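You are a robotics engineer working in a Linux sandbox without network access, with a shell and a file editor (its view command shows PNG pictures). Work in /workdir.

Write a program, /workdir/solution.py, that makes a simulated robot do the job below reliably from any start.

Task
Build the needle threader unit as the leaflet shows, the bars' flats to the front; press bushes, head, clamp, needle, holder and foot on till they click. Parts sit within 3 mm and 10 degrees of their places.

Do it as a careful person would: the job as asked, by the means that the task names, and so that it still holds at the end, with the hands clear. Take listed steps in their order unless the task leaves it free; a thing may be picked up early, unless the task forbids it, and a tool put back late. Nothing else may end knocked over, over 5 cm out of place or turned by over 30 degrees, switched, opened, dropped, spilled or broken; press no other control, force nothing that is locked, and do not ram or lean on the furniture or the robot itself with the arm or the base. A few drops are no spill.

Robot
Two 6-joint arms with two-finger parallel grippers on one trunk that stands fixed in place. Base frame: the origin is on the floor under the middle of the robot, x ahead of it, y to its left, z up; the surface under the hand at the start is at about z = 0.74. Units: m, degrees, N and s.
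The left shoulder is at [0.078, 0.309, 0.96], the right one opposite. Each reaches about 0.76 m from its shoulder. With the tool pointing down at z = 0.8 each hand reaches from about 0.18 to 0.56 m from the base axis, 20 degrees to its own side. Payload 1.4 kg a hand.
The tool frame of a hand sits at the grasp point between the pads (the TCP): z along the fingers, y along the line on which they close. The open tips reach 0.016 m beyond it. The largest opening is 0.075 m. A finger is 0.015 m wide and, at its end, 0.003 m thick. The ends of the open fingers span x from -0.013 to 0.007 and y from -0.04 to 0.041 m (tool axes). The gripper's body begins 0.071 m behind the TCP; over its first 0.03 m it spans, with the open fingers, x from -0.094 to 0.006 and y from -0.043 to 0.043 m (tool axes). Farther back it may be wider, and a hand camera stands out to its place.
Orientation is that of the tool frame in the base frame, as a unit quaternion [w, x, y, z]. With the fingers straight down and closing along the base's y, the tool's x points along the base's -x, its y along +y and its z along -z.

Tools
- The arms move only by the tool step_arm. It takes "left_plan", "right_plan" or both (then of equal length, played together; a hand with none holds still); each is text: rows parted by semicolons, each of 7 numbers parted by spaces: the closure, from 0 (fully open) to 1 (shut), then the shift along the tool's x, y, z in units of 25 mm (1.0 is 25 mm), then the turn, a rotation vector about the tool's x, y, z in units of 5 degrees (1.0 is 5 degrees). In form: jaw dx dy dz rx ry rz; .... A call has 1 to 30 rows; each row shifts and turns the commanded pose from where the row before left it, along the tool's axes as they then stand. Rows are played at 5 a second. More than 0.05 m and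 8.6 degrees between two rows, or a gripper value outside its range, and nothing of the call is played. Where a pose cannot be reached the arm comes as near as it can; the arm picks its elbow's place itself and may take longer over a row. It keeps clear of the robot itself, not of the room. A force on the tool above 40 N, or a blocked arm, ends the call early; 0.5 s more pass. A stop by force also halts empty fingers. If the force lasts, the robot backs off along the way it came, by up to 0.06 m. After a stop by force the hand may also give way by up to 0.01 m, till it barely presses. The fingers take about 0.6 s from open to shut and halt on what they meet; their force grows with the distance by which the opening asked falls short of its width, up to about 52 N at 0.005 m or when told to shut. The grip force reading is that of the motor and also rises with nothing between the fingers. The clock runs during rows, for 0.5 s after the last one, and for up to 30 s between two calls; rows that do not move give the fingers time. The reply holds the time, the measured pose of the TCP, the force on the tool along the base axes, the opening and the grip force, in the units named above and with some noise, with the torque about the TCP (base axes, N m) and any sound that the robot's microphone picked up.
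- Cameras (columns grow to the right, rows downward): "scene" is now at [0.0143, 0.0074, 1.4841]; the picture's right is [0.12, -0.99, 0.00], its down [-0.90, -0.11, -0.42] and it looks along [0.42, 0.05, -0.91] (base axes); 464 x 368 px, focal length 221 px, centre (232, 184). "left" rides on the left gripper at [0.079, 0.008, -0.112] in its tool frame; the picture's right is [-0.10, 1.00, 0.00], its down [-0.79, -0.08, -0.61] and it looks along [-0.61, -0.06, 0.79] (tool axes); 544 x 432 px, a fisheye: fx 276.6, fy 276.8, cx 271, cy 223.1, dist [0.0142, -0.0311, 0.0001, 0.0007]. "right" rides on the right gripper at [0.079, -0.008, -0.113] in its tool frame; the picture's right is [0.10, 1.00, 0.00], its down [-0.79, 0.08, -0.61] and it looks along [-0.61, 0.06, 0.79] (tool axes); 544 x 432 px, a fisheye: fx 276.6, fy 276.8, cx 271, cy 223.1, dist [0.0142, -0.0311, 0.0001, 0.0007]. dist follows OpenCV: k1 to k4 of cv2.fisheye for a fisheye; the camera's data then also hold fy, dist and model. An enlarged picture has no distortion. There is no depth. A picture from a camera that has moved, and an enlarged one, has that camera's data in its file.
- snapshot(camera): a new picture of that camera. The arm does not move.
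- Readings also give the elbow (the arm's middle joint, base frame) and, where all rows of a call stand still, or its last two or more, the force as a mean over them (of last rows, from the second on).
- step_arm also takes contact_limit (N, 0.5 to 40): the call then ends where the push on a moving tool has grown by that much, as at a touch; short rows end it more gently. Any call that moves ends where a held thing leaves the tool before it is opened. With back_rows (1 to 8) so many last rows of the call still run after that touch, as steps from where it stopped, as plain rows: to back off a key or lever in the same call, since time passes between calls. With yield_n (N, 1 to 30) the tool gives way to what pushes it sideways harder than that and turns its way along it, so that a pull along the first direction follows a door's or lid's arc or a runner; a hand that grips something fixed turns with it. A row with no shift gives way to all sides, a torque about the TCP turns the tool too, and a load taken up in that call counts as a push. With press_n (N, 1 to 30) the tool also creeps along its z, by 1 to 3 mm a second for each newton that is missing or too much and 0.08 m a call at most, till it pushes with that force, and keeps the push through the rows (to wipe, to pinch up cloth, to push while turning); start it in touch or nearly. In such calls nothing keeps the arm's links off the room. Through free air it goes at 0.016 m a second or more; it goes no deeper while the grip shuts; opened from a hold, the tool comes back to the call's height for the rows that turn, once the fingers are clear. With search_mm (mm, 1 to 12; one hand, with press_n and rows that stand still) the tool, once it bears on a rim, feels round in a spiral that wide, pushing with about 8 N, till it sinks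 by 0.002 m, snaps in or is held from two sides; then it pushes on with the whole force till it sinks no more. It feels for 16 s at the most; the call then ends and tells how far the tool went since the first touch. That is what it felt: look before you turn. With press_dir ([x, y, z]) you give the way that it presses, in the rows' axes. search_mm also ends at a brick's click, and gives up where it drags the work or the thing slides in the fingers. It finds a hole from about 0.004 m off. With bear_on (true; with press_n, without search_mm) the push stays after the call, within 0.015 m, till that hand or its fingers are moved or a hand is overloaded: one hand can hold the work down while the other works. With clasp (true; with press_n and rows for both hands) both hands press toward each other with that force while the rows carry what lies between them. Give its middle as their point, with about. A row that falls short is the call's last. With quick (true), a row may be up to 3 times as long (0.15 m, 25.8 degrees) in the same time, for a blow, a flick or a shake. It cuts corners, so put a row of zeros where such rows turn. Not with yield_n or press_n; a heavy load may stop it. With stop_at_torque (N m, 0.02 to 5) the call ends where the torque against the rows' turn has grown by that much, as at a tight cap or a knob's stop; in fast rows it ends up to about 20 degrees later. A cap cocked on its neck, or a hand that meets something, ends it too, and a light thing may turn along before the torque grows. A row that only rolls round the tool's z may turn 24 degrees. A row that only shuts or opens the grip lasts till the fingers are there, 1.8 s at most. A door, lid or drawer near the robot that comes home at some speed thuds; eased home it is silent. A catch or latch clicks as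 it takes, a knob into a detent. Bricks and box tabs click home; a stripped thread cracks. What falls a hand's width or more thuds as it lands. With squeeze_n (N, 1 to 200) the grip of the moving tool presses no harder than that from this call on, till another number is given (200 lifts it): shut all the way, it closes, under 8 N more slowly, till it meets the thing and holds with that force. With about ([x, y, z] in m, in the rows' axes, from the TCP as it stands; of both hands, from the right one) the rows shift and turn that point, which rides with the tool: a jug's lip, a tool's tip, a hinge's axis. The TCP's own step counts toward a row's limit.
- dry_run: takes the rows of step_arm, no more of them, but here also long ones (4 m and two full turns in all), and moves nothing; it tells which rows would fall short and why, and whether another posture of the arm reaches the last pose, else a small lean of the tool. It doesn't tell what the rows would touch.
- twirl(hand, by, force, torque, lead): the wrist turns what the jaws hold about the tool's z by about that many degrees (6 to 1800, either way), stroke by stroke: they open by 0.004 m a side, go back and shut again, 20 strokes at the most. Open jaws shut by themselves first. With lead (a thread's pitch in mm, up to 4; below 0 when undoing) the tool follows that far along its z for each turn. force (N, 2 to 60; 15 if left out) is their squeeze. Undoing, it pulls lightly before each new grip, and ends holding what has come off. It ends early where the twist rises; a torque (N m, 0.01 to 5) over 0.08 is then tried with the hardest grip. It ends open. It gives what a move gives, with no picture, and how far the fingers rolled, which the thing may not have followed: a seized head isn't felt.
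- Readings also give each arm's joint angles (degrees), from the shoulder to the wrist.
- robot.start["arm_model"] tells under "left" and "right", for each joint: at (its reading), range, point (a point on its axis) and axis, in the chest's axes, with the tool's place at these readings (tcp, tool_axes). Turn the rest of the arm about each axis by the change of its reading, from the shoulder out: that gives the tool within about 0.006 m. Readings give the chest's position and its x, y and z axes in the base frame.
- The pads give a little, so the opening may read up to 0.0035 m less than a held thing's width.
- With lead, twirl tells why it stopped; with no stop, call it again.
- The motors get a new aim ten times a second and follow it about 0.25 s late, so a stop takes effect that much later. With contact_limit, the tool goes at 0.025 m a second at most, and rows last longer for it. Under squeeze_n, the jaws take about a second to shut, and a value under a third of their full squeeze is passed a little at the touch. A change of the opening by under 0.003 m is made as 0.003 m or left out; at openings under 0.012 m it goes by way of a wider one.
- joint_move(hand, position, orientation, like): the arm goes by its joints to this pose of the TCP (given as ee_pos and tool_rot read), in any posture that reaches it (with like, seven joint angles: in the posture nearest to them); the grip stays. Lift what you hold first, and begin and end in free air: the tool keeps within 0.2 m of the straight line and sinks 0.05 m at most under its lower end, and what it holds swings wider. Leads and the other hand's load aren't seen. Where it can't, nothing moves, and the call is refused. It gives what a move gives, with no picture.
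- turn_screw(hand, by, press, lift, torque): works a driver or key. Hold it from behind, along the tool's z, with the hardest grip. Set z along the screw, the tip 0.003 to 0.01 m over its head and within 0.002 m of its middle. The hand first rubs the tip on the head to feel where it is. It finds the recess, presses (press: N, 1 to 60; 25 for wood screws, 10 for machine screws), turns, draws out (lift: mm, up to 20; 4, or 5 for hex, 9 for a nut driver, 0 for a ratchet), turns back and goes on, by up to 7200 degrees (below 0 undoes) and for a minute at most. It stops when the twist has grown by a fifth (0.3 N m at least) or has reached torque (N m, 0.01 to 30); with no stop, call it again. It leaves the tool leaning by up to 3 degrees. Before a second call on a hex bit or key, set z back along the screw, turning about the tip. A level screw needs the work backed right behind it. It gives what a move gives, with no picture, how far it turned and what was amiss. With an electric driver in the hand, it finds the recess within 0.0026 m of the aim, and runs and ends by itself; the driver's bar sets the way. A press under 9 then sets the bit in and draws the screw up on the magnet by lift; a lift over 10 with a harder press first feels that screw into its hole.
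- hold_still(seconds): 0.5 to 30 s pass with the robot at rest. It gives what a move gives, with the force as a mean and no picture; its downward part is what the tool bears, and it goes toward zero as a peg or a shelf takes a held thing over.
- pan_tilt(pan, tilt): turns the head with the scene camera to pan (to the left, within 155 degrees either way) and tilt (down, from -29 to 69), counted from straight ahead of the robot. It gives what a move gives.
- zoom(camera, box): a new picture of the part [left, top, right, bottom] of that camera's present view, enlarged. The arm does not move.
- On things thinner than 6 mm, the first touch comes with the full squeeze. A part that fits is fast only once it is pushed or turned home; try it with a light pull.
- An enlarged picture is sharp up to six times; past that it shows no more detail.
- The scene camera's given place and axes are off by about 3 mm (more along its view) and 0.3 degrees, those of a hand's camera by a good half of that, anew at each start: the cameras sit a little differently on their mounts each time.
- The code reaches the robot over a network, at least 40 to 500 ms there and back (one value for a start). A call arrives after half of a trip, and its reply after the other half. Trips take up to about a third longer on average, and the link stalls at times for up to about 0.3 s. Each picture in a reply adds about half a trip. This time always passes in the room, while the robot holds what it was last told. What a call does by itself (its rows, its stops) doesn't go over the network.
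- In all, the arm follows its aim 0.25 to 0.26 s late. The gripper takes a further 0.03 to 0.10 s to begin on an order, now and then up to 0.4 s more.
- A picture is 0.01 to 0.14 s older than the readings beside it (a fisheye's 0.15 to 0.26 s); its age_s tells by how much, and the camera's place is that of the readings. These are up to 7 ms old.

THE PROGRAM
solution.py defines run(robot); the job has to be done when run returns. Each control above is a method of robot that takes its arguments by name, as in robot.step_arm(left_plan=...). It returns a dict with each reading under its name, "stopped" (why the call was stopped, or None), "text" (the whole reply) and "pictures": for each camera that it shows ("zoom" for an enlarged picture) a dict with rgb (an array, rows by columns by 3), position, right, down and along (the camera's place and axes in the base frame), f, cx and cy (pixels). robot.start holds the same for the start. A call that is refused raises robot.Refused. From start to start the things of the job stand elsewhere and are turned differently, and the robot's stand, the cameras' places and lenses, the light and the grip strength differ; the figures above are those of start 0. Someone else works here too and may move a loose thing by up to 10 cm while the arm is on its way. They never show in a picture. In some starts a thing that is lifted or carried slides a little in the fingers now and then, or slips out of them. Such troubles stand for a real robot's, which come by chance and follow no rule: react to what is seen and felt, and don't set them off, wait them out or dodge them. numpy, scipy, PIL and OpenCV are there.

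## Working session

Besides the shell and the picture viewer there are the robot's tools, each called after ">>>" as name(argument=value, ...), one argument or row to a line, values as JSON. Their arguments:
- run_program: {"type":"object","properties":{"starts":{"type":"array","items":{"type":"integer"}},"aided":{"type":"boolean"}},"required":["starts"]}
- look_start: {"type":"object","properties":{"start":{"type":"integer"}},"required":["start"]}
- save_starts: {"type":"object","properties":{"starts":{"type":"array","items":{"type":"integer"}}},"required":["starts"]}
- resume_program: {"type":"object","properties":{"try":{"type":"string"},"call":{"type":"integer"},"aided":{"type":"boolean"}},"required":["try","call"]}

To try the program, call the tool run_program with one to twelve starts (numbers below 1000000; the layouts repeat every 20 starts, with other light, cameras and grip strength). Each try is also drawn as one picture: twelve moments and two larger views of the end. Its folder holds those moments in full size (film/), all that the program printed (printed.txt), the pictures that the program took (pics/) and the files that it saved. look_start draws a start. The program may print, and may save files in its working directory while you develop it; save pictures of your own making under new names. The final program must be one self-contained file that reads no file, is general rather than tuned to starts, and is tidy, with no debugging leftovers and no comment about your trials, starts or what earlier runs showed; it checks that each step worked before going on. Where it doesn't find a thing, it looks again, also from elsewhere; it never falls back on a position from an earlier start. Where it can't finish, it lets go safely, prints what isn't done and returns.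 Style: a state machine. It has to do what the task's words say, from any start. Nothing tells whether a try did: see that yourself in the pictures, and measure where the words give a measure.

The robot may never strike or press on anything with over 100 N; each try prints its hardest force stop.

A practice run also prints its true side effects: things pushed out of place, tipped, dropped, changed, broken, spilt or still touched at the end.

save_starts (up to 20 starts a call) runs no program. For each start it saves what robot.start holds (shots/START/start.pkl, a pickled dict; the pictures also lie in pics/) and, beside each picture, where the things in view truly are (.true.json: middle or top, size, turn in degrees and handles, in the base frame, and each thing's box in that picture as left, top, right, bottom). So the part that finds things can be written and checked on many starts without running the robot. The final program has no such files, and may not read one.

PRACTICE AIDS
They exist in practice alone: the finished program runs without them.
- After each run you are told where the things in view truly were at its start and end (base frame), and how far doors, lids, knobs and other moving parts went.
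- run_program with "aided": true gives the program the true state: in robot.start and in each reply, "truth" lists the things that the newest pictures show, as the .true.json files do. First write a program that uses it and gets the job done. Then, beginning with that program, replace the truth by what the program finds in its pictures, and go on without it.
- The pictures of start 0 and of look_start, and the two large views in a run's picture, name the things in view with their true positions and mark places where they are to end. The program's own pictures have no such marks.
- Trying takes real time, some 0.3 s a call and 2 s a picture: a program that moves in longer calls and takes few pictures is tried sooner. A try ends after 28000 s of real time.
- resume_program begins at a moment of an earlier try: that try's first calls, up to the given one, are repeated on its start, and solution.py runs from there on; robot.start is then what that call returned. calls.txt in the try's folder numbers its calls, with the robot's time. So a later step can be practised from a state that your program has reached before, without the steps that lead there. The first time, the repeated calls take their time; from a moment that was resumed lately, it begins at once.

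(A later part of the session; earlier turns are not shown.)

View /tmp/a.png

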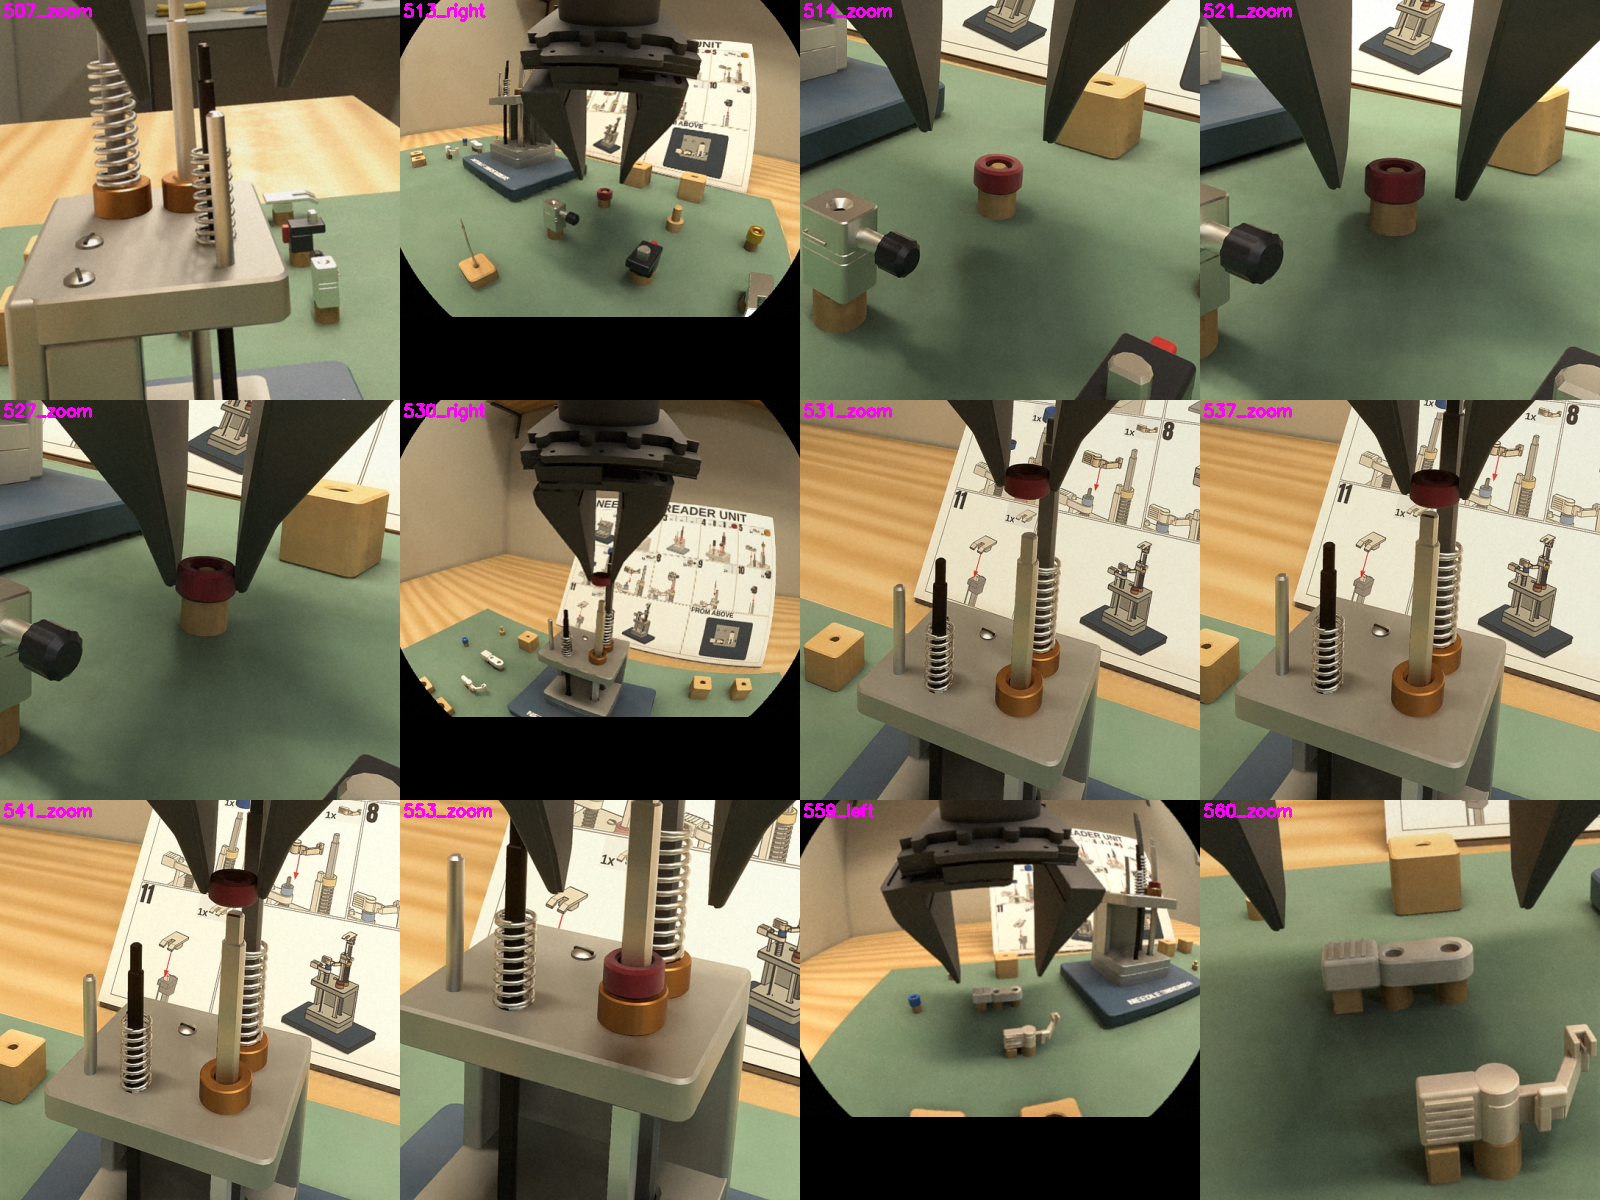

